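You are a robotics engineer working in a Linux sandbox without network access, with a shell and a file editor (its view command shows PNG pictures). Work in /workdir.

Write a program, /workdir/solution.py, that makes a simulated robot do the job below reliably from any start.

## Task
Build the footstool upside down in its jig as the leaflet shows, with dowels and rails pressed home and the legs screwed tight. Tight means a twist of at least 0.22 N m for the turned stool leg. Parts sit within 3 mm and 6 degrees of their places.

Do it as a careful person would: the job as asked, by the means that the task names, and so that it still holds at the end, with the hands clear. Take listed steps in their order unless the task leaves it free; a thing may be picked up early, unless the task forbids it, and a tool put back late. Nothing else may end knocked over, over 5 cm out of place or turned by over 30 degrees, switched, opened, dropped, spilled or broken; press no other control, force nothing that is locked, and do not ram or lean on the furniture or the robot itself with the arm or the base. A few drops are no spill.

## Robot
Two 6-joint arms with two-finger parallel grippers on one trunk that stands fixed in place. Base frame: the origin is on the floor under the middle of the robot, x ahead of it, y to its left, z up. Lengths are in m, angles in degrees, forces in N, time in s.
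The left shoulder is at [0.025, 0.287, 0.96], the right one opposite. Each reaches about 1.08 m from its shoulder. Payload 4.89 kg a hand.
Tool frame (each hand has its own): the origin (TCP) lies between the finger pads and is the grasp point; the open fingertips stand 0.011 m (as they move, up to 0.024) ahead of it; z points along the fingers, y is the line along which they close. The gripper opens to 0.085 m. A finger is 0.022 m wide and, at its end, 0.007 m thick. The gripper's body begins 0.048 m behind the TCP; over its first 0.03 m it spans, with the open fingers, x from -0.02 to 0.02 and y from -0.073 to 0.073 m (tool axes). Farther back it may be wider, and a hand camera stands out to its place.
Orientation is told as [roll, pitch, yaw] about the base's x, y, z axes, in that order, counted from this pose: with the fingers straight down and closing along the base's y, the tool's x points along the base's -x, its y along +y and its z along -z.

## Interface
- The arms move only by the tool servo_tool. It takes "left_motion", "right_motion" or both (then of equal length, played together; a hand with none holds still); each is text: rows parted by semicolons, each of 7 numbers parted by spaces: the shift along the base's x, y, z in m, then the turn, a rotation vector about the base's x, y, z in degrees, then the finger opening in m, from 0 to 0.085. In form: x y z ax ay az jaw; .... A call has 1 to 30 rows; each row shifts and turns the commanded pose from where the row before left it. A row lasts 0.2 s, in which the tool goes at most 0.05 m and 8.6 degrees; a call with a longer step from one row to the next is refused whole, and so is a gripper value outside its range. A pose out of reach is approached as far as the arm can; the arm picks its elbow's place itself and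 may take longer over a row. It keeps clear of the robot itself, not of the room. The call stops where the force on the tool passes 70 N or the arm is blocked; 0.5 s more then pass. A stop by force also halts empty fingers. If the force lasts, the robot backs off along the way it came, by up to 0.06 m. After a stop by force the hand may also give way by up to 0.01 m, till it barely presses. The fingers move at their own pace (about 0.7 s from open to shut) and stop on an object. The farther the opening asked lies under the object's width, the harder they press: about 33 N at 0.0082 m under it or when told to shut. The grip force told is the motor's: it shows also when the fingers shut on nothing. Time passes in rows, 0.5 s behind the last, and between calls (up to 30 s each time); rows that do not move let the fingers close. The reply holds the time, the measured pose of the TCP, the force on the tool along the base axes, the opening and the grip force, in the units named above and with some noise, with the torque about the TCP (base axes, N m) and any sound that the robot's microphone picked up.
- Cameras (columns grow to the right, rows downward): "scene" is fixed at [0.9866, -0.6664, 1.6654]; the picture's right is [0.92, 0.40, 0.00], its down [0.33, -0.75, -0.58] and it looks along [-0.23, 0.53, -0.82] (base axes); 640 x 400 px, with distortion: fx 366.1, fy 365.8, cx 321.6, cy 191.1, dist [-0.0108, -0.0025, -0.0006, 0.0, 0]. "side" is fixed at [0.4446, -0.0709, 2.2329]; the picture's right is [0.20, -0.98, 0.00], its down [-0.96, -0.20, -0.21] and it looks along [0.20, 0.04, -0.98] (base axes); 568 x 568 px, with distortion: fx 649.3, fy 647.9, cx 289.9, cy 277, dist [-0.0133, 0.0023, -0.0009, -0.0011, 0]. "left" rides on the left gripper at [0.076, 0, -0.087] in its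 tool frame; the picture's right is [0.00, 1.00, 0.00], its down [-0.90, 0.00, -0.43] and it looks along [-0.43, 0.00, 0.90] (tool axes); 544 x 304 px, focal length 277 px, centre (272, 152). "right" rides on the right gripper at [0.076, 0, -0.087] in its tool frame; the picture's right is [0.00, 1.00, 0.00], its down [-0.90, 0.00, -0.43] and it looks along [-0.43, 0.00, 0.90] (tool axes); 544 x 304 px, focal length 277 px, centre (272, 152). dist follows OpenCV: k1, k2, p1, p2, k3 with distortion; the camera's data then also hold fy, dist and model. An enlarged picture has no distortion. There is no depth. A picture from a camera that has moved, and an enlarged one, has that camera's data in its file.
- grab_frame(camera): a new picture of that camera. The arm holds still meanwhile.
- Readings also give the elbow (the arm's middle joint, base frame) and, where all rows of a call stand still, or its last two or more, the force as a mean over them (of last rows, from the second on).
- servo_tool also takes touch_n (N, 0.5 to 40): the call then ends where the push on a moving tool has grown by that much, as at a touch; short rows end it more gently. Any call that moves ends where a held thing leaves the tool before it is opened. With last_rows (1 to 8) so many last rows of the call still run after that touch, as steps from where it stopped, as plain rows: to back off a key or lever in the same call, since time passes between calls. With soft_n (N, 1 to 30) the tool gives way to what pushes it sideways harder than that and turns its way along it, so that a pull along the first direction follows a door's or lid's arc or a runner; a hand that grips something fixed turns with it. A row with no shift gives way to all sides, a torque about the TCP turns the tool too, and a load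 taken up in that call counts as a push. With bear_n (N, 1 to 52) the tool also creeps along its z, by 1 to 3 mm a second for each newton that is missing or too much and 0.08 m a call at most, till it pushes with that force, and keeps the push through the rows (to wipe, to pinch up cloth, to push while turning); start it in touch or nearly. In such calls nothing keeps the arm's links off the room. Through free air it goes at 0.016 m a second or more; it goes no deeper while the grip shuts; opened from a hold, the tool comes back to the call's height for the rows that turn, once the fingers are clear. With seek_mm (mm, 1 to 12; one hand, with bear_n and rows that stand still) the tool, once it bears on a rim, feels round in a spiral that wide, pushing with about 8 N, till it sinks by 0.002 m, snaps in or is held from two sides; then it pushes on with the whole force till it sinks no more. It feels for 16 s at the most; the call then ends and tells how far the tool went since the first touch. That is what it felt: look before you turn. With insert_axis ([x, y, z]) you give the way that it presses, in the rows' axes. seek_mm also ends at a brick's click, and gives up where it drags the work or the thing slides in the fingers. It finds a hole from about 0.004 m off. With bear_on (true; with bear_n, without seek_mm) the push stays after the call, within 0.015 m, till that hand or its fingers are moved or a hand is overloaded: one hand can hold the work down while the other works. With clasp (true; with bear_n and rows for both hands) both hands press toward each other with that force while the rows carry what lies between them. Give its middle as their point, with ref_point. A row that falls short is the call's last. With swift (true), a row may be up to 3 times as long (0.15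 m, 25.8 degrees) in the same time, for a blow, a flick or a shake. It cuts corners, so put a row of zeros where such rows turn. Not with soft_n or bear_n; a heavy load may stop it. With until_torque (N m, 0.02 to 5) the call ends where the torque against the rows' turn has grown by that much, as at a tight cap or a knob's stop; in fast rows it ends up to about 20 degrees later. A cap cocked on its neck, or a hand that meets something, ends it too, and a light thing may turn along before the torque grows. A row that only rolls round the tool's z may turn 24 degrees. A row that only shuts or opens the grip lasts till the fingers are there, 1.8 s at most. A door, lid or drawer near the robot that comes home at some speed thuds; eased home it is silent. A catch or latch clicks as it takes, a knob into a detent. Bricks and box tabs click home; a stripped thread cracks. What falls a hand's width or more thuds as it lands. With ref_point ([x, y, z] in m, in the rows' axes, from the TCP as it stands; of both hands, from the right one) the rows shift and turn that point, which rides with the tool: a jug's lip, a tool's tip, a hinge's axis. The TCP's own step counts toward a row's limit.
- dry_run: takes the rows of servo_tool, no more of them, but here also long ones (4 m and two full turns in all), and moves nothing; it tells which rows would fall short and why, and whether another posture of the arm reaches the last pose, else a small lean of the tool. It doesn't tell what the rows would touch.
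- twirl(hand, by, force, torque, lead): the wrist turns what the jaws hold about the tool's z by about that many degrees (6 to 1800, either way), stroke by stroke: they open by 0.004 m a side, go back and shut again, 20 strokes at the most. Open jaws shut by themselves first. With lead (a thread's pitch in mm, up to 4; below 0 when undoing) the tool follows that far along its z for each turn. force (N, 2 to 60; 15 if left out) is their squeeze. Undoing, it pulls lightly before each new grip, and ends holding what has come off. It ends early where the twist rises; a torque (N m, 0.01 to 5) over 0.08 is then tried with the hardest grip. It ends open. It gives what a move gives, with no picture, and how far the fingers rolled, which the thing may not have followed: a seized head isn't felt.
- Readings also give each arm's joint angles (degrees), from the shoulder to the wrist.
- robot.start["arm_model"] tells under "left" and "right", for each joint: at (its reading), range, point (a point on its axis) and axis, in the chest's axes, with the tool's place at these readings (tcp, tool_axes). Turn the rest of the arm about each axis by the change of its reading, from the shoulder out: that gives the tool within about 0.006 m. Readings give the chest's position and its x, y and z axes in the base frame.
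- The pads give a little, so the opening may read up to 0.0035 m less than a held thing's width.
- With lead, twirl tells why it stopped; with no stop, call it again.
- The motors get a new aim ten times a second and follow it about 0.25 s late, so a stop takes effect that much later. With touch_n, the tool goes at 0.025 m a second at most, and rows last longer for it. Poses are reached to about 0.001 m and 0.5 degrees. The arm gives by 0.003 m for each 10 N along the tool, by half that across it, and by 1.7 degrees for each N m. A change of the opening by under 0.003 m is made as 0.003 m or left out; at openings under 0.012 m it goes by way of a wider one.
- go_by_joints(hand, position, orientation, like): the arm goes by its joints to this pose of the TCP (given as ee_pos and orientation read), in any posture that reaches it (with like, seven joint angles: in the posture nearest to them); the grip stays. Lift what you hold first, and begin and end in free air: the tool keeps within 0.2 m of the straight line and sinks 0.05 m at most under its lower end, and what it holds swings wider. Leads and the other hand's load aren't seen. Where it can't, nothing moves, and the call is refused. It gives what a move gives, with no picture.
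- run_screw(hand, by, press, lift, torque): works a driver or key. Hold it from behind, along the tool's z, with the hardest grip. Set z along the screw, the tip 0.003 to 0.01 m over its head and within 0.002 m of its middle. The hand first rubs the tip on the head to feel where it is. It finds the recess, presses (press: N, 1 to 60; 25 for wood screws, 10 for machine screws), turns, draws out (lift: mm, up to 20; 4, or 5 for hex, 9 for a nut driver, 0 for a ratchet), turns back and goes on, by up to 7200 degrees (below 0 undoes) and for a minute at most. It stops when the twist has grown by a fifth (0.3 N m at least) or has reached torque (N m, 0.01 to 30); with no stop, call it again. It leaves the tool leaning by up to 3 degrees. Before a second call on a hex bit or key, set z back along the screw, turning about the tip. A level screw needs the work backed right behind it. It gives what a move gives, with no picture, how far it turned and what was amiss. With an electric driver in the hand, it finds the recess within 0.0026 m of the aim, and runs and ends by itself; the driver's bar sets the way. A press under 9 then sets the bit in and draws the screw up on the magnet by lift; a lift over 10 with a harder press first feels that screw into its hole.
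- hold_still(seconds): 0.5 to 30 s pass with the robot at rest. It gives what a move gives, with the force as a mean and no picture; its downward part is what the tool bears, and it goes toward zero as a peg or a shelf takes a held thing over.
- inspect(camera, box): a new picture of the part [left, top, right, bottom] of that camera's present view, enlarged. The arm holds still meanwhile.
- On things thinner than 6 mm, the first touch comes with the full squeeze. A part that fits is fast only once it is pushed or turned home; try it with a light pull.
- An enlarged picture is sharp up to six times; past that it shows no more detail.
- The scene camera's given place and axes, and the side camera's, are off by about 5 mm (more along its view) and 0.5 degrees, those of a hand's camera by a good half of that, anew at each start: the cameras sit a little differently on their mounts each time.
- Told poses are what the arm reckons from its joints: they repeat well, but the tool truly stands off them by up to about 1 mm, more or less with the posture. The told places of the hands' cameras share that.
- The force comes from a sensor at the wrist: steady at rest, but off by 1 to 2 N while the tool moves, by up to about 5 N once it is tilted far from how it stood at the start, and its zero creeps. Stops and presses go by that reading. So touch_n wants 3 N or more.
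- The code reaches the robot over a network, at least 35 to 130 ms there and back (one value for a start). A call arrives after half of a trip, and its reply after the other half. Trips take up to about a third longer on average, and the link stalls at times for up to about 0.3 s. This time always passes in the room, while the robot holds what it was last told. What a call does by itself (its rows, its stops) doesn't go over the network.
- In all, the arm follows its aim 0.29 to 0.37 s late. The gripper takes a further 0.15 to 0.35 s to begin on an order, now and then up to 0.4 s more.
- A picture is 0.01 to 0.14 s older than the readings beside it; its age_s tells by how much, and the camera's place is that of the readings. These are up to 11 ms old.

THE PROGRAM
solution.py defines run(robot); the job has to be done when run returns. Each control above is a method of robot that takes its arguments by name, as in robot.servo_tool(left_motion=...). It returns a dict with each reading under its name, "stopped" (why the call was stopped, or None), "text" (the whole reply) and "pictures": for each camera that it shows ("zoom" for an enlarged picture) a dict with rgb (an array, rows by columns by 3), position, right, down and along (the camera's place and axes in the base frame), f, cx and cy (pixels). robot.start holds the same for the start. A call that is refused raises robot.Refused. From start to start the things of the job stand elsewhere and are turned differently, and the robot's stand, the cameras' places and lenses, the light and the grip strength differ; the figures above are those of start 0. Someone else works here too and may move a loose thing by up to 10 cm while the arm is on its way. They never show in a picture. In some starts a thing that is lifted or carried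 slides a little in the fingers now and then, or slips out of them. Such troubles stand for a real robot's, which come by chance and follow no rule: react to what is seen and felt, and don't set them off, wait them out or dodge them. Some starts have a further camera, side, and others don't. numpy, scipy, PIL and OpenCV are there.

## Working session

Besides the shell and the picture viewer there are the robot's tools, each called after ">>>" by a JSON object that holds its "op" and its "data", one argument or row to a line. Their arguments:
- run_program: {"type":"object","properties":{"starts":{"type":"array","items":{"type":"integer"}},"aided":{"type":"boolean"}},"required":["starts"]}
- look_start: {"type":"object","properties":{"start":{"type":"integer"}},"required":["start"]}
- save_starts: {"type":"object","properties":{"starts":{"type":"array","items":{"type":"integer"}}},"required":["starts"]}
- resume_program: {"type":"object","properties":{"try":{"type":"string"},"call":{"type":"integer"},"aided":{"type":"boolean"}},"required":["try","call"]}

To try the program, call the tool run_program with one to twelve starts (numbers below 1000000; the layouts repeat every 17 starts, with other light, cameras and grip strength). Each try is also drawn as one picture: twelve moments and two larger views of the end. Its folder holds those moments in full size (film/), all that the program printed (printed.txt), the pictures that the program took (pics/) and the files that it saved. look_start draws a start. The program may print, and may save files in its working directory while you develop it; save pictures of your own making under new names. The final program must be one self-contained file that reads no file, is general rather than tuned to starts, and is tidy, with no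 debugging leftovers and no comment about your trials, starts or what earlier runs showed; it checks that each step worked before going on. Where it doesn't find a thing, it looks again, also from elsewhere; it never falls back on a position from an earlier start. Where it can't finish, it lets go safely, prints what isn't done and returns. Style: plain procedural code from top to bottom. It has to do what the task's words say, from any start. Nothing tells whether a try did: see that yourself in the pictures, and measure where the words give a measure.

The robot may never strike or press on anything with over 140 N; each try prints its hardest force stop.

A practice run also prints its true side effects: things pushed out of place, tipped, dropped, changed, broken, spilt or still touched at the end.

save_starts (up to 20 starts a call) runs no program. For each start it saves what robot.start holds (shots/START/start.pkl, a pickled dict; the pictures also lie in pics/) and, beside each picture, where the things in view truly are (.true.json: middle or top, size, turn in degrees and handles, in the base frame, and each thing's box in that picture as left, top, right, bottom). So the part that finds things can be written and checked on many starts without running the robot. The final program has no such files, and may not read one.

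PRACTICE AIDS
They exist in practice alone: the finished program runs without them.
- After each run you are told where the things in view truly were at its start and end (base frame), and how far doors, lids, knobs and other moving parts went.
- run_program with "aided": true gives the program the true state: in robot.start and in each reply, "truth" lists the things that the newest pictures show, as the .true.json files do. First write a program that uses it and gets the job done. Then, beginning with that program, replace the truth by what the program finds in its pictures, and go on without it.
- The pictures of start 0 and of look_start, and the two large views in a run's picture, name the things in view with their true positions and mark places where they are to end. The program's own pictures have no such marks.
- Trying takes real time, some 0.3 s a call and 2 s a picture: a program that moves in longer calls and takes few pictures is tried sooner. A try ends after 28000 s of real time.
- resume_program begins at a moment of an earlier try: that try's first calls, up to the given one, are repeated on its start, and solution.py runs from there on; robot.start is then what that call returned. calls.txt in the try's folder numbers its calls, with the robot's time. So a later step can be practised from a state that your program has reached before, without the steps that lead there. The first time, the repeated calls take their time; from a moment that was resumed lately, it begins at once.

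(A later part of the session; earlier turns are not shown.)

```bash
cd /workdir; cat src/70_handling.py
```

```text
# ---------------------------------------------------------------- picking up and putting down

def approach(hand, tool):
    """Goes in along the fingers to a pose, and stops if something is in the way. The wrist's reading is
    unsteady at a long reach, so a touch counts only when it comes again."""
    touches = 0
    for targets in (way_in(hand, tool)[2:0:-1], [tool]):
        while (send(hand, steps_through([tool_now(hand), *targets], 0.005) + still(1), touch_n=5 + 2 * touches)
               and length(tool_now(hand)[:3, 3] - targets[-1][:3, 3]) > 0.003):
            touches, targets = touches + 1, targets[-1:]
            if touches > 2:
                raise Trouble("the fingers met something on the way", tool[:3, 3])


def grip_firmly(hand, kind, width):
    """Shuts the fingers and checks that what they hold is about as wide as it should be."""
    opening = job.opening[hand]
    set_opening(hand, 0.0)
    if not 0.8 * width + 0.0008 < job.reading[hand + "_grip_width"] < 1.1 * width + 0.003:
        set_opening(hand, opening)
        raise Trouble(f"the fingers did not close on the {kind}", tool_now(hand)[:3, 3])


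def centred(grip, planned):
    """A grip as the flat pads allow it: a part can only slide along them and swing between them."""
    off = inverse(planned) @ grip
    return planned @ pose(off[:3, 3] * (1, 0, 1), turn_between(np.eye(4), off) * (0, 1, 0))


def pick(plan):
    """Takes a last look at a part from close by, grips it and lifts it a little."""
    hand, part, grip = plan.hand, plan.part, plan.grip
    part.tried.append(grip)
    job.snapped = False
    part.pose, spot = part.pose @ plan.spin, part.pose[:3, 3]
    come_to(hand, way_in(hand, part.pose @ grip.askew @ grip.pose)[-1], grip.opening)
    view, just_looked, job.just_looked = look(hand), job.just_looked, False
    found = fit(part, [view], (0.003, 0.003, 0.0003, 0.5, 0.5, 3))
    job.misses.append(spot)
    if found.score < (0.1 if just_looked else 0.2):
        raise Trouble(f"the {part.kind} is not where it was", spot)
    part.pose = found.pose
    if not just_looked and has_changed(view, spot):
        raise Trouble("something has been moved", spot)
    approach(hand, part.pose @ grip.askew @ grip.pose)
    grip_firmly(hand, part.kind, grip.width)
    job.misses = [miss for miss in job.misses if length(miss - spot) > 0.012]
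    origin = part.pose @ grip.askew
    job.hold = SimpleNamespace(hand=hand, part=part, grip=centred(inverse(origin) @ tool_now(hand), grip.pose),
                               planned=grip.pose, width=job.reading[hand + "_grip_width"], origin=origin)
    move(hand, shifted(tool_now(hand), 0.02 * UP), 0.007)


def release(hand):
    """Opens the fingers and draws them back."""
    job.hold, width = None, job.hold.width
    set_opening(hand, width + JAW_ROOM + 0.001)
    move(hand, backed(tool_now(hand), 0.05), 0.015)


def lower(hand, tool, touch):
    """Goes gently down to a pose, or till the push is that many newtons."""
    return move(hand, tool, max(0.001, length(tool[:3, 3] - tool_now(hand)[:3, 3]) / 28), touch_n=touch)


def shove(push):
    """Pushes or rolls a part along with the shut fingertips, and looks where it went."""
    hand = push.hand
    come_to(hand, shifted(push.tool, 0.025 * UP), 0.0)
    lower(hand, shifted(push.tool, -0.005 * push.bears * UP), 4)
    start = shifted(tool_now(hand), -0.002 * push.bears * UP)
    send(hand, steps_through([tool_now(hand), start, shifted(start, push.slide)], 0.0025) + still(1), touch_n=12)
    move(hand, shifted(tool_now(hand), 0.025 * UP - 0.002 * unit(push.slide)), 0.007)
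    look_again(push.tool[:3, 3])


def put_down(goal):
    """Stands the held part down in a pose."""
    hand, part = job.hold.hand, job.hold.part
    travel(hand, shifted(goal, 0.025 * UP) @ job.hold.grip)
    move(hand, shifted(goal, 0.015 * UP) @ job.hold.grip)
    lower(hand, shifted(goal, -0.002 * UP) @ job.hold.grip, 4)
    release(hand)
    part.pose = goal


# ---------------------------------------------------------------- setting a part in its place

def sights(part, goal):
    """What the watching camera enlarges: the foot of a part over its place, or both ends of a rail."""
    reach = 0.7 * part.shape.corners[:, 0].max() if "rail" in part.kind else 0
    low = bottom_of(part) if part.kind == "leg" else part.pose[2, 3]
    height = 0.7 * low + 0.3 * bottom_of(new_thing(part.kind, goal)) - goal[2, 3]
    return shifted(goal, height * UP)[:3, 3] + np.unique([-reach, reach])[:, None] * goal[:3, 0]


def post_watcher(hand, part, goal):
    """Takes a hand's camera to where it has a clear side view of a part, across the other hand's fingers."""
    target, tool = sights(part, goal).mean(axis=0), tool_now(OTHER[hand])
    points = apply(part.pose, part.shape.corners)
    points = points[points[:, 2] < points[:, 2].min() + 0.005][::3]
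    points = np.vstack([points, points + 0.006 * UP, points - 0.01 * UP, sights(part, goal)])
    centres, radii = robot_balls(OTHER[hand])
    now = tool_now(hand) @ CAMERA
    eyes = [now[:3, 3]] if unit(target - now[:3, 3]) @ now[:3, 2] > 0.97 and length(target - now[:3, 3]) < 0.5 else []
    stays = len(eyes)
    eyes += [target + far * unit(out + slope * UP) for far in (0.27, 0.35, 0.44) for slope in (0.4, 0.6, 0.9)
             for out in circle(24) if length(target + far * out - BASE[hand]) < 1.0]
    costs = []
    for eye in eyes:
        rays, line = unit(points - eye), unit(eye - target)
        along = rays @ (centres - eye).T
        covered = (length(centres - eye) ** 2 - along ** 2 < radii ** 2) & (along < length(points - eye)[:, None])
        covered = covered.any(axis=1) | hidden(points, eye, without(job.things, part))
        costs.append(3 * covered.mean() - 1.5 * min(abs(line @ tool[:3, 1]), 0.7) + line[2]
                     + 2 * length(eye - target) + 0.5 * length(eye - now[:3, 3])
                     + 4 * max(MIRROR[hand] * (eye - target)[1], 0))
    if stays and costs[0] < min(costs) + 0.5:
        return True
    return aim_camera(hand, [eyes[k] for k in np.argsort(costs)[:80]], target)


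def stool_views(hand, part, goal, watched):
    """Views of a part. The stool is lined up on the working hand's view, and the watcher's views on the stool."""
    own = look(hand)
    follow_seat([own])
    if not watched:
        return [own]
    views = [look(OTHER[hand], point, 0.035 if part.kind == "dowel" else 0.055) for point in sights(part, goal)]
    spread = (0.0015, 0.0015, 0.0002, 0.2, 0.2, 0.1)
    motion = best_motion(without(stool(), part), views, job.things, spread, REACHES, camera_pose(views[0])).motion
    for view in views:
        view.correction = inverse(motion)
    return [own] + views


def find_in_hand(views):
    """Finds how the held part sits between the fingers, which may have let it slide or swing."""
    hold, tool = job.hold, tool_now(job.hold.hand)
    pads, believed, found = tool @ pose((0, 0, 0.015)), tool @ inverse(centred(hold.grip, hold.planned)), []
    for slide, swing in sorted(grid((0, 0.005, -0.005, 0.01), (0, 7, -7, 14, -14)).tolist(),
                               key=lambda start: abs(start[0]) * 1000 + abs(start[1])):
        hold.part.pose = shifted(turned(believed, swing * pads[:3, 1], pads[:3, 3]), -slide * UP)
        found.append(fit(hold.part, views, (0.003, 0.0001, 0.003, 0.02, 5, 0.1), REACHES, pads))
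        found[-1].merit = found[-1].score + 0.5 * found[-1].firmness - 0.1 * (len(found) > 1)
        if found[0].merit > 0.72:
            break
    best = max(found, key=lambda thing: thing.merit)
    hold.part.pose = best.pose if best.score > 0.3 else believed
    hold.grip = inverse(hold.part.pose) @ tool
    if best.score <= 0.3:
        raise Trouble(f"the {hold.part.kind} has turned in the fingers", tool[:3, 3])


def set_in(place, goal):
    """Lines the held part up over its place, lowers it, and lets go once it is seen to be engaged."""
    hand, part, rules = job.hold.hand, job.hold.part, HANDLING[place.kind]
    others, local = without(job.things, part), inverse(job.seat.pose) @ goal

    def part_at(height):
        return shifted(job.seat.pose @ local, height * UP)

    def tool_at(height):
        return part_at(height) @ job.hold.grip

    def part_height():
        return part.pose[2, 3] - part_at(0)[2, 3]

    travel(hand, tool_at(rules.meets + 0.025), 0.03)
    move(hand, tool_at(rules.meets + 0.015))
    watched = post_watcher(OTHER[hand], part, goal)
    find_in_hand(stool_views(hand, part, part_at(0), watched))
    for attempt in range(4):
        for _ in range(3):
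            joints, reached = solve_arm(hand, np.array([tool_at(rules.meets + 0.01), tool_at(rules.engaged)]))
            gaps = arm_clearance(hand, joints, job.hold.width, others, other_arm=False)
            if not reached.all() or gaps.min() < -0.0015:
                raise Trouble(f"the {part.kind} sits badly in the fingers", goal[:3, 3])
            move(hand, tool_at(rules.meets + 0.01), 0.01)
            move(hand, tool_at(rules.meets + 0.005), 0.002)
            find_in_hand(stool_views(hand, part, part_at(0), watched))
            off = apply(part.pose, part.shape.corners) - apply(part_at(part_height()), part.shape.corners)
            if length(off).max() < 0.0006 + 0.005 * part.shape.radius:
                break
        heights = np.arange(0, rules.engaged, 0.001)
        gaps = arm_clearance(hand, solve_arm(hand, np.array([tool_at(h) for h in heights]))[0], job.hold.width, others)
        floor = heights[gaps < 0.0015].max(initial=-0.002)
        move(hand, tool_at(rules.meets + 0.002), 0.001)
        lower(hand, tool_at(floor), rules.touch)
        if part_height() > rules.engaged and attempt:
            send(hand, still(3), bear_n=rules.touch + 3, seek_mm=3, insert_axis=[0, 0, -1])
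        if part_height() < rules.engaged + 0.001:
            height = height_in(place, stool_views(hand, part, part_at(0), watched), part)
            height = part_height() if job.snapped else height
            if height is not None and height < rules.engaged + 0.002:
                release(hand)
                place.part, part.pose = part, shifted(job.seat.pose @ place.local, height * UP)
                return
        move(hand, shifted(tool_now(hand), (rules.meets + 0.01 - part_height()) * UP), 0.005)
        find_in_hand(stool_views(hand, part, part_at(0), watched))
    raise Trouble(f"the {part.kind} does not go into its place", goal[:3, 3])


# ---------------------------------------------------------------- pressing and screwing home

def press(place, spots, force):
    """Pushes a part down with shut fingertips, on one of the spots of its top."""
    goal, top = job.seat.pose @ place.local, place.part.shape.corners[:, 2].max()
    push = plan_push(apply(goal, [(x, y, top) for x, y in spots]), place.part)
    if push is None:
        raise Trouble(f"the {place.kind} cannot be reached for pressing", goal[:3, 3])
    over = top_of(place.part) - goal[2, 3] - top
    come_to(push.hand, shifted(push.tool, (over + 0.015) * UP), 0.0)
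    move(push.hand, shifted(push.tool, (over + 0.004) * UP), 0.005)
    lower(push.hand, shifted(push.tool, -(0.004 + force / 2000) * UP), force)
    lifted = shifted(push.tool, (over + 0.02) * UP)
    send(push.hand, steps_through([tool_now(push.hand), lifted, backed(lifted, 0.04)], 0.01) + still(1))
    return push.hand


def twist_on(leg, hand):
    """The torque with which a hand turns a leg clockwise, as its wrist reads it."""
    lever = tool_now(hand)[:3, 3] - leg.pose[:3, 3]
    return job.reading[hand + "_wrist_torque"][2] + np.cross(lever, job.reading[hand + "_force"])[2]


def screw_tight(place):
    """Turns a leg clockwise, stroke by stroke, till the fingers twist it well beyond what counts as tight."""
    leg, seat_before = place.part, job.seat.pose
    hand, stroke = plan_strokes(leg, job.seat.pose @ place.local)
    come_to(hand, backed(stroke[0], 0.05), 0.05)
    follow_seat([look(hand)])
    stroke = job.seat.pose @ inverse(seat_before) @ stroke
    angles = np.arange(len(stroke)) * length(turn_between(stroke[0], stroke[1]))
    sinking = (angles / 360 * THREAD_PITCH + np.minimum(angles / 60, 1) * 0.001)[:, None]
    rows, wanted = steps_through(shifted(stroke, -sinking * UP), swing=8.5), TIGHT + 0.12
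    approach(hand, stroke[0])
    for _ in range(int(7 * 360 / angles[-1]) + 4):
        grip_firmly(hand, "leg", 0.03)
        if not send(hand, rows, until_torque=TIGHT + 0.03):
            set_opening(hand, 0.04)
            send(hand, [-row for row in rows[::-1]] + still(1))
            continue
        twists = []
        for _ in range(3):
            move(hand, turned(tool_now(hand), -2.5 * UP, leg.pose[:3, 3]))
            twists.append(twist_on(leg, hand))
        set_opening(hand, 0.04)
        if np.median(twists) - twist_on(leg, hand) > wanted:
            move(hand, backed(tool_now(hand), 0.05), 0.015)
            return hand
        reached = np.argmin([length(turn_between(tool, tool_now(hand))) for tool in stroke])
        send(hand, steps_through([tool_now(hand), *stroke[:reached + 1][::-1]], swing=8.5) + still(1))
        wanted = max(wanted - 0.03, TIGHT + 0.04)
    raise Trouble("the leg does not come tight", leg.pose[:3, 3])


def is_home(place, hand):
    """Looks whether a part is all the way down in its place."""
    goal, part = job.seat.pose @ place.local, place.part
    height = height_in(place, stool_views(hand, part, goal, post_watcher(OTHER[hand], part, goal)), part)
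    if height is None:
        raise Trouble(f"the {place.kind} is not seen in its place", goal[:3, 3])
    place.done = height <= 0.0015
    part.pose = shifted(job.seat.pose @ place.local, (0 if place.done else height) * UP)
    return place.done


def finish(place, hand=None):
    """Brings a part that is engaged in its place all the way home. Dowels and rails snap as they get there;
    a block mostly slides there by itself."""
    if place.kind == "leg":
        hand = screw_tight(place)
    elif place.kind == "block":
        if hand and is_home(place, hand):
            return
        hand = press(place, [(0.02, -0.012), (-0.02, -0.012), (0, -0.016)], 20)
    else:
        end = place.part.shape.corners[:, 0].max() / 2
        for x in (0, 0) if place.kind == "dowel" else (0, end, -end):
            if hand is None or not job.snapped:
                hand = press(place, [(x, 0)], 40)
    job.snapped = False
    if not is_home(place, hand):
        raise Trouble(f"the {place.kind} does not go home", place.part.pose[:3, 3])
```

```bash
cd /workdir; cat src/20_robot.py src/80_run.py
```

```text
# ---------------------------------------------------------------- the robot's body

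BASE = {"left": np.array([0.06, 0.42, 0.96]), "right": np.array([0.06, -0.42, 0.96])}
MIRROR = {"left": -1, "right": 1}
UPPER_ARM, FOREARM, WRIST_OFFSET, WRIST, TOOL = 0.425, 0.392, 0.134, 0.100, 0.242
PLATE_FRONT, PLATE_TOP = 0.21, 0.84
JOINT_RANGE = np.radians([[-100, -85, 7, 15, 25, -171], [100, 108, 158, 255, 155, 171]])
CAMERA = pose((0.0764, 0, -0.0866), (0, -25.5, 0)) @ pose(turn=(0, 0, 90))
FINGERS_DOWN = pose(turn=(0, 180, 0))


def arm_layout(hand, joints):
    """The tool's poses, and points along the arm's links, for rows of joint angles in radians."""
    swing, shoulder, elbow, pitch, tilt, roll = np.asarray(joints).T[..., None]
    side = MIRROR[hand]
    ahead = np.cos(swing) * (1, 0, 0) + np.sin(swing) * (0, side, 0)
    inward = side * np.cross(UP, ahead)
    lean = shoulder + elbow - pitch
    wrist_axis = np.cos(lean) * ahead - np.sin(lean) * UP
    z = np.cos(tilt) * inward - np.sin(tilt) * (np.cos(lean) * UP + np.sin(lean) * ahead)
    x = -np.cos(roll) * wrist_axis - side * np.sin(roll) * np.cross(z, wrist_axis)
    at_elbow = BASE[hand] + UPPER_ARM * (np.sin(shoulder) * ahead + np.cos(shoulder) * UP)
    at_wrist = at_elbow + FOREARM * (np.sin(shoulder + elbow) * ahead + np.cos(shoulder + elbow) * UP)
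    at_hand = at_wrist + WRIST_OFFSET * inward + WRIST * wrist_axis
    tools = np.zeros(x.shape[:-1] + (4, 4))
    tools[..., :3, :] = np.stack([x, np.cross(z, x), z, at_hand + TOOL * z], axis=-1)
    tools[..., 3, 3] = 1
    links = [(BASE[hand] + 0.138 * inward, at_elbow + 0.138 * inward, 0.065, 7),
             (at_elbow, at_wrist, 0.052, 9),
             (at_wrist - 0.03 * inward, at_wrist + 0.06 * inward, 0.05, 3),
             (at_hand - 0.13 * wrist_axis, at_hand - 0.05 * wrist_axis, 0.048, 3),
             (at_hand - 0.03 * z, at_hand + 0.06 * z, 0.047, 3)]
    centres = np.stack([a + (b - a) * k for a, b, _, count in links for k in np.linspace(0, 1, count)], axis=-2)
    return tools, centres, np.concatenate([[radius] * count for _, _, radius, count in links])


def solve_arm(hand, tools):
    """Joint angles for a stack of tool poses, with the elbow up, and which of them can be reached."""
    side, z = MIRROR[hand], tools[..., :3, 2]
    at_hand = tools[..., :3, 3] - TOOL * z - BASE[hand]
    swing = (np.arctan2(side * at_hand[..., 1], at_hand[..., 0])
             - np.arcsin(np.minimum(WRIST_OFFSET / length(at_hand[..., :2]), 1)))
    ahead = np.stack([np.cos(swing), side * np.sin(swing), 0 * swing], axis=-1)
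    tilt = np.arccos(np.clip(side * dot(z, np.cross(UP, ahead)), -1, 1))
    lean = np.arctan2(-dot(z, ahead), -z[..., 2])
    out, high = dot(at_hand, ahead) - WRIST * np.cos(lean), at_hand[..., 2] + WRIST * np.sin(lean)
    elbow = np.arccos(np.clip((out ** 2 + high ** 2 - UPPER_ARM ** 2 - FOREARM ** 2)
                              / (2 * UPPER_ARM * FOREARM), -1, 1))
    shoulder = np.arctan2(out, high) - np.arctan2(FOREARM * np.sin(elbow), UPPER_ARM + FOREARM * np.cos(elbow))
    wrist_axis = np.cos(lean)[..., None] * ahead - np.sin(lean)[..., None] * UP
    x = tools[..., :3, 0]
    roll = np.arctan2(-side * dot(x, np.cross(z, wrist_axis)), -dot(x, wrist_axis))
    joints = np.stack([swing, shoulder, elbow, shoulder + elbow - lean, tilt, roll], axis=-1)
    return joints, np.all((joints > JOINT_RANGE[0]) & (joints < JOINT_RANGE[1]), axis=-1)


def fingertip(opening):
    """How far the fingertips stand ahead of the TCP."""
    return np.sqrt(0.057 ** 2 - (opening / 2 - 0.0054) ** 2) - 0.0327


def packed(low, high, radius):
    """Balls (x, y, z, radius) that fill a box, and its corners as points."""
    axes = [np.linspace(a + radius, b - radius, int(np.ceil(max(b - a - 2 * radius, 0) / (1.5 * radius) - 0.01)) + 1)
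            for a, b in zip(low, high)]
    return np.vstack([grid(*axes, [radius]), grid(*zip(low, high), [0])])


@functools.lru_cache(None)
def gripper_balls(opening):
    """The gripper as balls in its tool frame."""
    y, tip = opening / 2, fingertip(opening)
    elbow = np.array([0, 0.056 + 0.1 * opening, -0.064 - 0.27 * opening, 0.009])
    knuckle = np.array([0, y + 0.024, tip - 0.048, 0.009])
    finger = np.vstack([packed((-0.011, y, tip - 0.0375), (0.011, y + 0.007, tip), 0.0035),
                        packed((-0.0105, y + 0.003, tip - 0.04), (0.0105, y + 0.013, tip - 0.007), 0.005),
                        packed((-0.018, y + 0.002, tip - 0.056), (0.018, y + 0.018, tip - 0.039), 0.008),
                        np.linspace(knuckle, elbow, 5),
                        grid((-0.011, 0.011), [(y + 0.02) / 2], [(tip - 0.135) / 2], [0.009])])
    return np.vstack([finger, finger * (1, -1, 1, 1),
                      [(0, 0, -0.066, 0.02), (0, 0.02, -0.072, 0.022), (0, -0.02, -0.072, 0.022)],
                      grid([0], (-0.025, 0.025), [-0.09], [0.021]), grid([0], [0], (-0.125, -0.15), [0.042]),
                      packed((-0.054, -0.018, -0.124), (-0.03, 0.018, -0.082), 0.012),
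                      [(0.082, 0, -0.1, 0.021), (0.055, 0, -0.115, 0.01)]])


def robot_balls(hand):
    """One arm with its gripper, where it is now, as balls in the base frame."""
    _, centres, radii = arm_layout(hand, joints_now(hand))
    balls = gripper_balls(job.reading[hand + "_grip_width"])
    return np.vstack([centres, apply(tool_now(hand), balls[:, :3])]), np.concatenate([radii, balls[:, 3]])


def clearance(centres, radii, things, limit=0.03):
    """For each row of balls, the least gap between them and the things, up to the limit."""
    flat, sizes = centres.reshape(-1, 3), np.broadcast_to(radii, centres.shape[:-1]).ravel()
    gaps, lows, highs = np.full(len(flat), limit), flat.T - sizes - limit, flat.T + sizes + limit
    for thing in things:
        corners = apply(thing.pose, thing.shape.corners).T
        near = np.flatnonzero(lows[2] < corners[2].max())
        for k in (1, 0):
            near = near[(lows[k, near] < corners[k].max()) & (highs[k, near] > corners[k].min())]
        if len(near):
            gaps[near] = np.minimum(gaps[near], distance(thing, flat[near]) - sizes[near])
    return gaps.reshape(centres.shape[:-1]).min(axis=-1)


def ground_clearance(centres, radii):
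    """For each row of balls, the least gap between them and the bench top or the plate that carries the arms."""
    x, _, z = np.moveaxis(centres, -1, 0)
    gaps = np.minimum(np.maximum(z - job.bench_z, job.bench_front - x), np.maximum(z - PLATE_TOP, x - PLATE_FRONT))
    return (gaps - radii).min(axis=-1)


def arm_clearance(hand, joints, opening, things, load=None, other_arm=True):
    """For rows of joint angles, how clear the arm, its gripper and a load (points) are of everything."""
    tools, links, link_radii = arm_layout(hand, joints)
    points, sizes = gripper_balls(opening)[:, :3], gripper_balls(opening)[:, 3]
    coarse, sizes = sizes > 0.0075, sizes + 0.003 * (points[:, 2] < -0.02)
    if load is not None:
        points, sizes = np.vstack([points, load]), np.append(sizes, np.full(len(load), 0.002))
        coarse = np.append(coarse, np.arange(len(load)) % 4 == 0)
    in_hand = apply(tools, points)
    centres, radii = np.concatenate([links, in_hand], axis=1), np.append(link_radii + 0.008, sizes)
    gaps = [clearance(centres, radii, things), ground_clearance(centres, radii),
            balls_apart(in_hand[:, coarse], sizes[coarse], links[:, :17], link_radii[:17])]
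    if other_arm:
        theirs, their_sizes = robot_balls(OTHER[hand])
        coarse, their_coarse = np.append(link_radii > 0, coarse), their_sizes > 0.0075
        gaps.append(balls_apart(centres[:, coarse], radii[coarse],
                                theirs[None, their_coarse], their_sizes[their_coarse]) - 0.025)
    return np.min(gaps, axis=0)


def balls_apart(centres, radii, other_centres, other_radii):
    """For rows of two sets of balls, the least gap between the sets."""
    squares = (dot(centres, centres)[:, :, None] + dot(other_centres, other_centres)[:, None]
               - 2 * centres @ other_centres.transpose(0, 2, 1))
    return (np.sqrt(np.abs(squares)) - radii[:, None] - other_radii).min(axis=(1, 2))


# ---------------------------------------------------------------- moving

RISES = (0, 0.03, 0.06, 0.1, 0.15, 0.21, 0.28)


def tool_now(hand):
    frame = pose(job.reading[hand + "_ee_pos"])
    frame[:3, :3] = Rotation.from_euler("xyz", job.reading[hand + "_orientation"], degrees=True).as_matrix()
    return frame @ FINGERS_DOWN


def joints_now(hand):
    return solve_arm(hand, tool_now(hand))[0]


def holds(hand):
    return job.hold is not None and job.hold.hand == hand


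def send(hand, steps, **options):
    """Plays rows of shift and turn, and tells why they were stopped, if they were."""
    for first in range(0, len(steps), 30):
        rows = "; ".join(" ".join(f"{value:.6f}" for value in (*step, job.opening[hand]))
                         for step in steps[first:first + 30])
        job.reading = job.robot.servo_tool(**{hand + "_motion": rows}, **options)
        stopped, hold = job.reading["stopped"], job.hold
        job.snapped = job.snapped or "snap" in job.reading["text"]
        if hold:
            hold.part.pose = tool_now(hold.hand) @ inverse(hold.grip)
            if "left the tool" in (stopped or "") or job.reading[hold.hand + "_grip_width"] < hold.width - 0.006:
                job.hold, job.things = None, without(job.things, hold.part)
                raise Trouble(f"a {hold.part.kind} slipped out of the fingers", hold.part.pose[:3, 3])
        if stopped:
            return stopped
    return None


def still(rows):
    return [np.zeros(6)] * rows


def steps_through(tools, stride=0.035, swing=7.5):
    """Rows that lead straight from each pose to the next."""
    steps = []
    for start, end in zip(tools, tools[1:]):
        step = np.concatenate([end[:3, 3] - start[:3, 3], turn_between(start, end)])
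        count = int(max(length(step[:3]) / stride, length(step[3:]) / swing)) + 1
        steps += [step / count] * count
    return steps


def move(hand, tool, stride=0.02, **options):
    """Moves the tool straight to a pose."""
    return send(hand, steps_through([tool_now(hand), tool], stride) + still(1), **options)


def set_opening(hand, opening):
    job.opening[hand] = opening
    send(hand, still(3))


def between(hand, start, end, stride):
    """Joint angles evenly along a joint-space line, with the tool about a stride apart."""
    tools = arm_layout(hand, np.linspace(start, end, 9))[0]
    travel = length(np.diff(tools[:, :3, 3], axis=0)).max() / stride
    swing = max(length(turn_between(a, b)) for a, b in zip(tools, tools[1:])) / (stride * 220)
    return np.linspace(start, end, int(8 * max(travel, swing)) + 2)


def exits(hand, joints, least):
    """Ways out of a pose, as corners in joint space: straight up, or first back along the fingers or toward
    the shoulder. They rise by the least height or more, drawn in as far as the arm's reach needs."""
    tool = arm_layout(hand, joints)[0]
    inward = unit((BASE[hand] - tool[:3, 3]) * (1, 1, 0))

    def corner(frame):
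        options, reached = solve_arm(hand, np.array([shifted(frame, k * inward) for k in np.arange(0, 0.2, 0.01)]))
        return options[reached.argmax()] if reached.any() and np.any(frame != tool) else joints

    return [[joints, corner(first), corner(shifted(first, (least + rise) * UP))]
            for first in (tool, backed(tool, 0.07), shifted(tool, 0.12 * inward), shifted(tool, 0.24 * inward))
            for rise in RISES]


def find_path(hand, start, goal, opening, things, load=None, other_arm=True):
    """The corners of a clear path in joint space, or None. A load stays low and over the bench; an empty
    hand crosses above all the parts, as they may have been moved."""
    ends = arm_layout(hand, [start, goal])[0][:, :3, 3]
    end_gaps = arm_clearance(hand, [start, goal], opening, things, load, other_arm)
    crosses = load is None and length(ends[1, :2] - ends[0, :2]) > 0.12
    least = np.maximum(job.bench_z + LEG_LENGTH + 0.06 - ends[:, 2], 0) * crosses
    outs, ins = exits(hand, start, least[0]), exits(hand, goal, least[1])
    routes = [outs[a] + ins[b][::-1] for a, b in sorted(np.ndindex(len(RISES), len(RISES)), key=sum)]
    detours = []
    for k, (a, b) in enumerate(job.chance.integers(len(outs), size=(120, 2)) // np.tile([[1], [4]], (60, 1))):
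        middle = (outs[a][-1] + ins[b][-1]) / 2 + job.chance.normal(0, (0.15, 0.15, 0.3, 0.3, 0.2, 0.6))
        detours.append(outs[a] + [np.clip(middle, *JOINT_RANGE)] * (k % 2) + ins[b][::-1])
    routes += sorted(detours, key=lambda route: length(np.diff(route, axis=0)).sum())
    verdicts = {}

    def stretch_is_clear(a, b, margin):
        key = a.tobytes(), b.tobytes()
        if key not in verdicts:
            joints = between(hand, a, b, 0.012)
            tools = arm_layout(hand, joints)[0]
            allowed = (end_gaps - 0.002 + 0.1 * length(tools[:, None, :3, 3] - ends)).min(axis=1)
            verdicts[key] = arm_clearance(hand, joints, opening, things, load, other_arm), allowed, tools
        gaps, allowed, tools = verdicts[key]
        over_bench = load is None or tools[:, 0, 3].min() > min(job.bench_front + 0.06, ends[:, 0].min() - 0.03)
        return over_bench and np.all(gaps >= np.minimum(allowed, margin))

    for margin in (0.025, 0.01, 0.004):
        for route in routes:
            route = [corner for k, corner in enumerate(route) if k == 0 or np.any(corner != route[k - 1])]
            stretches = sorted(zip(route, route[1:]), key=lambda ends: length(ends[1] - ends[0]))
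            if all(stretch_is_clear(a, b, margin) for a, b in stretches):
                return route
    return None


def load_of(part, grip):
    """Points all over a part, in the frame of the tool that grips it."""
    return apply(inverse(grip), part.shape.core)


def go(hand, tool):
    """Takes the tool to a pose if there is a clear path, and tells whether there was."""
    goal, reached = solve_arm(hand, tool)
    things, load = job.things, None
    if holds(hand):
        things, load = without(things, job.hold.part), load_of(job.hold.part, job.hold.grip)
    elif job.reading[hand + "_grip_width"] > job.opening[hand] + 0.004:
        send(hand, still(2))
    opening = max(job.opening[hand], job.reading[hand + "_grip_width"])
    if not reached or arm_clearance(hand, [goal], opening, [], load)[0] < 0:
        return False
    route = find_path(hand, joints_now(hand), goal, opening, things, load)
    if route is None:
        return False
    steps = []
    for a, b in zip(route, route[1:]):
        steps += steps_through(arm_layout(hand, between(hand, a, b, 0.03))[0]) + still(1)
    stopped = send(hand, steps)
    if stopped or length(tool_now(hand)[:3, 3] - tool[:3, 3]) > 0.01:
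        raise Trouble(f"the {hand} arm did not get through: {stopped}", tool_now(hand)[:3, 3])
    return True


def park(hand):
    """Draws a hand back to its own side, short of the bench."""
    tool = pose((0.45, -0.5 * MIRROR[hand], job.bench_z + 0.3)) @ FINGERS_DOWN
    return length(tool_now(hand)[:3, 3] - tool[:3, 3]) < 0.02 or go(hand, tool)


def make_way(hand):
    """Parks the other arm; if this one hems it in, this one draws back first."""
    if park(OTHER[hand]):
        return True
    return (go(hand, shifted(tool_now(hand), 0.1 * UP)) if holds(hand) else park(hand)) and park(OTHER[hand])


def travel(hand, tool, room=0.0):
    """Takes the tool to a pose; the other arm makes way if it is in the path or leaves too little room."""
    if arm_clearance(hand, [solve_arm(hand, tool)[0]], job.opening[hand], [])[0] < room:
        make_way(hand)
    if not (go(hand, tool) or make_way(hand) and go(hand, tool)):
        raise Trouble(f"the {hand} arm has no clear way", tool[:3, 3])


def come_to(hand, tool, opening):
    """Takes an empty hand to a pose, with a new opening. The fingers move only where they have room to."""
    sizes = np.linspace(job.opening[hand], opening, 5)
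    for *_, joints in exits(hand, joints_now(hand), 0):
        if all(arm_clearance(hand, [joints], size, job.things, other_arm=False)[0] > 0.003 for size in sizes):
            if np.array_equal(joints, joints_now(hand)) or go(hand, arm_layout(hand, joints)[0]):
                break
    job.opening[hand] = opening
    travel(hand, tool, 0.03)


def aim_camera(hand, eyes, target):
    """Takes the camera to the first of the places that it can reach, looking at the target."""
    rolls = np.arange(-180, 180, 15)
    mounts = np.array([pose(turn=(0, 0, roll)) @ pose(turn=(-6, 0, 0)) @ inverse(CAMERA) for roll in rolls])
    for eye in eyes:
        along = unit(np.asarray(target) - eye)
        right = unit(np.cross((1, 0, 0.01) if along[2] < -0.75 else UP, along))
        camera = pose(eye)
        camera[:3, :3] = np.column_stack([right, np.cross(along, right), along])
        joints, reached = solve_arm(hand, camera @ mounts)
        if reached.any():
            reached[reached] = arm_clearance(hand, joints[reached], job.opening[hand], job.things) > 0.02
            cost = 0.3 * (length(joints - joints_now(hand)) + np.abs(np.sin(np.radians(rolls))))
            cost += np.abs(joints[:, 4] - np.pi / 2)
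            if reached.any() and go(hand, camera @ mounts[np.where(reached, cost, np.inf).argmin()]):
                return True
    return False


# ---------------------------------------------------------------- the job

def carry_aside(plan):
    pick(plan)
    put_down(plan.goal)
    plan.part.tried, plan.part.shifts = [], plan.part.shifts + 1
    if plan.part.kind == "block" and not is_upright(plan.part):
        job.things = without(job.things, plan.part)
        look_again(plan.goal[:3, 3])


def stand_aside(things, keep_clear):
    """Puts the first of the things that can be moved in a free spot, and tells whether there was one."""
    for thing in things:
        plan = thing.shifts < 4 and can_be_taken(thing) and plan_aside(thing, [job.seat, thing, *keep_clear])
        if plan:
            carry_aside(plan)
            return True
    return False


def work_free(parts):
    """Makes one of the parts easier to get at: moves what is in the way, or shoves it out. False if it cannot."""
    in_the_way = [blockers(part, can_be_taken) for part in parts]
    if any(stand_aside(things, parts) for things in sorted(in_the_way, key=len)):
        return True
    for part in parts:
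        push = part.shifts < 6 and not can_be_taken(part) and plan_shove(part)
        if push:
            part.shifts += 1
            shove(push)
            return True
    in_the_way = sum(in_the_way + [blockers(part, plan_shove) for part in parts], [])
    return any(stand_aside([thing] + blockers(thing, can_be_taken), parts) for thing in in_the_way)


def next_step():
    """Does the next thing that can be done; False if there is none."""
    places = open_places()
    for place in places:
        if place.part:
            finish(place)
            return True
    for part in loose():
        part.stances = {}
    parts = loose(places[0].kind)
    covers = [leg for leg in loose("leg") if not is_upright(leg) and bottom_of(leg) > job.bench_z + 0.005]
    for cover in sorted(covers, key=lambda leg: -top_of(leg)) if any(map(missing, PARTS)) else ():
        spot = cover.pose[:3, 3]
        if stand_aside([cover], loose()):
            look_again(spot)
            return True
    if not parts:
        return False
    base = min(BASE.values(), key=lambda base: sum(length(part.pose[:3, 3] - base) for part in parts))
    places.sort(key=lambda place: -length((job.seat.pose @ place.local)[:3, 3] - base))
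    for place in places:
        plan = plan_fitting(parts, place)
        if plan:
            pick(plan)
            set_in(place, plan.goal)
            finish(place, plan.hand)
            return True
    plan = any(map(can_be_taken, parts)) and plan_regrip(parts, places)
    if plan:
        carry_aside(plan)
        return True
    near_seat = [part for part in without(loose(), *parts) if distance(job.seat, part.pose[:3, 3]) < 0.1]
    return stand_aside(parts, []) or work_free(parts) or stand_aside(near_seat, parts)


def clear_hands():
    """Puts a held part back, or else down where it is, and draws the hands out from among the parts."""
    if job.hold:
        hand = job.hold.hand
        try:
            move(hand, shifted(tool_now(hand), 0.02 * UP), 0.007)
            put_down(job.hold.origin)
        except Trouble:
            if job.hold:
                lower(hand, shifted(tool_now(hand), (job.bench_z - bottom_of(job.hold.part)) * UP), 4)
                release(hand)
    for hand in HANDS:
        if arm_clearance(hand, [joints_now(hand)], job.opening[hand], job.things, other_arm=False)[0] < 0.012:
            move(hand, backed(tool_now(hand), 0.05), 0.005, touch_n=10)


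def build():
    """Works through the leaflet's steps; after a step that went wrong it clears the hands and looks again. It
    gives up when the same thing keeps going wrong and no further part gets home."""
    spot, mishaps = None, collections.Counter()
    for _ in range(5 * len(job.places)):
        if not open_places() or max(mishaps.values(), default=0) > 6:
            return
        try:
            if spot is not None:
                clear_hands()
                look_again(spot)
            spot, kind = None, open_places()[0].kind
            if not next_step():
                job.misses = []
                raise Trouble(f"no {kind} is to be had", (loose(kind) + [job.seat])[0].pose[:3, 3])
        except Trouble as trouble:
            mishap, spot = trouble.args
            mishaps[mishap, sum(place.done for place in job.places)] += 1
            print(f"Looking again: {mishap}.")


def run(robot):
    vars(job).update(
        robot=robot, reading=robot.start, plain=robot.start["pictures"], chance=np.random.default_rng(0),
        opening=dict.fromkeys(HANDS, OPEN), mount=dict.fromkeys(HANDS, np.eye(4)), bench_warmth=dict.fromkeys(HANDS, 0),
        bench_z=BENCH_HEIGHT, bench_front=MAP_CORNER[0], things=[], misses=[], seat=None, hold=None, snapped=False,
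        places=[SimpleNamespace(kind=kind, local=local, part=None, done=False)
                for kind in PARTS for local in HANDLING[kind].places])
    for stage in (survey, build, clear_hands, lambda: park("left"), lambda: park("right")):
        try:
            if job.seat or stage is not build:
                stage()
        except (Trouble, robot.Refused) as trouble:
            print(f"Stopped: {trouble.args[0]}.")
    undone = [place.kind for place in job.places if not place.done]
    print("Not done: " + ", ".join(f"{undone.count(kind)} x {kind}" for kind in PARTS if kind in undone) + "."
          if undone else "The footstool is built.")
```

```bash
cd /workdir; for s in 18 19 20 21 22 23 24 25; do echo "== $s"; grep -E 'twist_on ->' runs/024_start$s/dbg.txt | awk '{print $NF}' | tr '\n' ' '; echo; done; cat dev/lg.sh
```

```text
== 18
0.29 0.27 0.23 0.04 0.28 0.38 0.41 0.01 0.34 0.34 0.38 -0.01 0.3 0.36 0.37 -0.01 0.3 0.34 0.33 -0.03 
== 19
0.33 0.37 0.43 -0.01 0.29 0.34 0.39 -0.01 0.29 0.38 0.43 -0.0 0.29 0.34 0.42 0.01 0.37 0.3 0.27 0.01 0.36 0.32 0.28 -0.0 
== 20
0.3 0.37 0.4 -0.01 0.18 0.11 0.17 0.0 0.23 0.29 0.35 -0.02 0.27 0.37 0.38 0.02 0.17 0.18 0.23 0.0 0.22 0.34 0.42 0.0 
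== 21
0.43 0.47 0.5 0.06 0.35 0.37 0.37 0.06 0.45 0.41 0.49 0.08 0.43 0.45 0.44 -0.02 0.22 0.22 0.19 -0.02 0.35 0.36 0.41 -0.01 
== 22
0.33 0.39 0.43 0.04 0.25 0.37 0.44 -0.05 0.28 0.32 0.41 0.04 0.4 0.49 0.56 0.04 0.32 0.34 0.38 -0.03 
== 23
0.31 0.36 0.41 -0.01 0.29 0.35 0.39 -0.01 0.25 0.29 0.36 0.01 0.48 0.44 0.35 -0.01 0.42 0.39 0.35 -0.0 
== 24
0.35 0.43 0.39 -0.04 0.22 0.33 0.39 0.01 0.23 0.21 0.12 -0.02 0.18 0.19 0.22 0.01 0.16 0.2 0.26 -0.0 0.2 0.11 0.21 -0.0 0.15 0.23 0.23 0.0 0.17 0.19 0.24 -0.01 0.2 0.21 0.26 0.02 0.17 0.18 0.25 0.01 0.24 0.29 0.2 0.0 0.44 0.38 0.31 0.0 0.24 0.24 0.36 0.0 0.28 0.36 0.47 0.0 0.49 0.5 0.4 0.01 
== 25
0.28 0.32 0.37 -0.03 0.32 0.35 0.4 -0.02 0.32 0.37 0.36 -0.04 0.19 0.24 0.29 -0.03 0.32 0.37 0.45 -0.05 
#!/bin/bash
# lg.sh RUN FROM TO [extra grep -v]
awk -v a=${2:-0} -v b=${3:-99999} '/^\[/{split(substr($1,2),x," "); c=x[1]+0} c>=a && c<=b' /workdir/runs/$1/dbg.txt | grep -v "~ servo_tool [a-z]* {} *  p" | grep -v "fit -> \|find_in_hand $\|height_in $\|has_changed $\| park \|${4:-zzzz}" | sed -e 's/; the commanded pose now lies.*tool got//' -e 's/the force on the tool changed by as much as was asked/touch/' -e 's/ cpu=[0-9]*//' -e 's/~ servo_tool/~/' -e 's/stopped in //' -e 's/ (\(left\|right\) hand)//' | cut -c1-${W:-200}
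```

```bash
cd /workdir; grep -n 'screw_tight\|does not come tight' runs/024_start24/dbg.txt | head -20; 
```

```text
1223:[736 t=1667 cpu=177] screw_tight 
1334:[817 t=1872 cpu=180] screw_tight 
1461:[908 t=2069 cpu=181] screw_tight TROUBLE the leg does not come tight
1477:[918 t=2092 cpu=182] screw_tight 
1551:[963 t=2176 cpu=184] screw_tight 
1672:[1045 t=2393 cpu=198] screw_tight 
```

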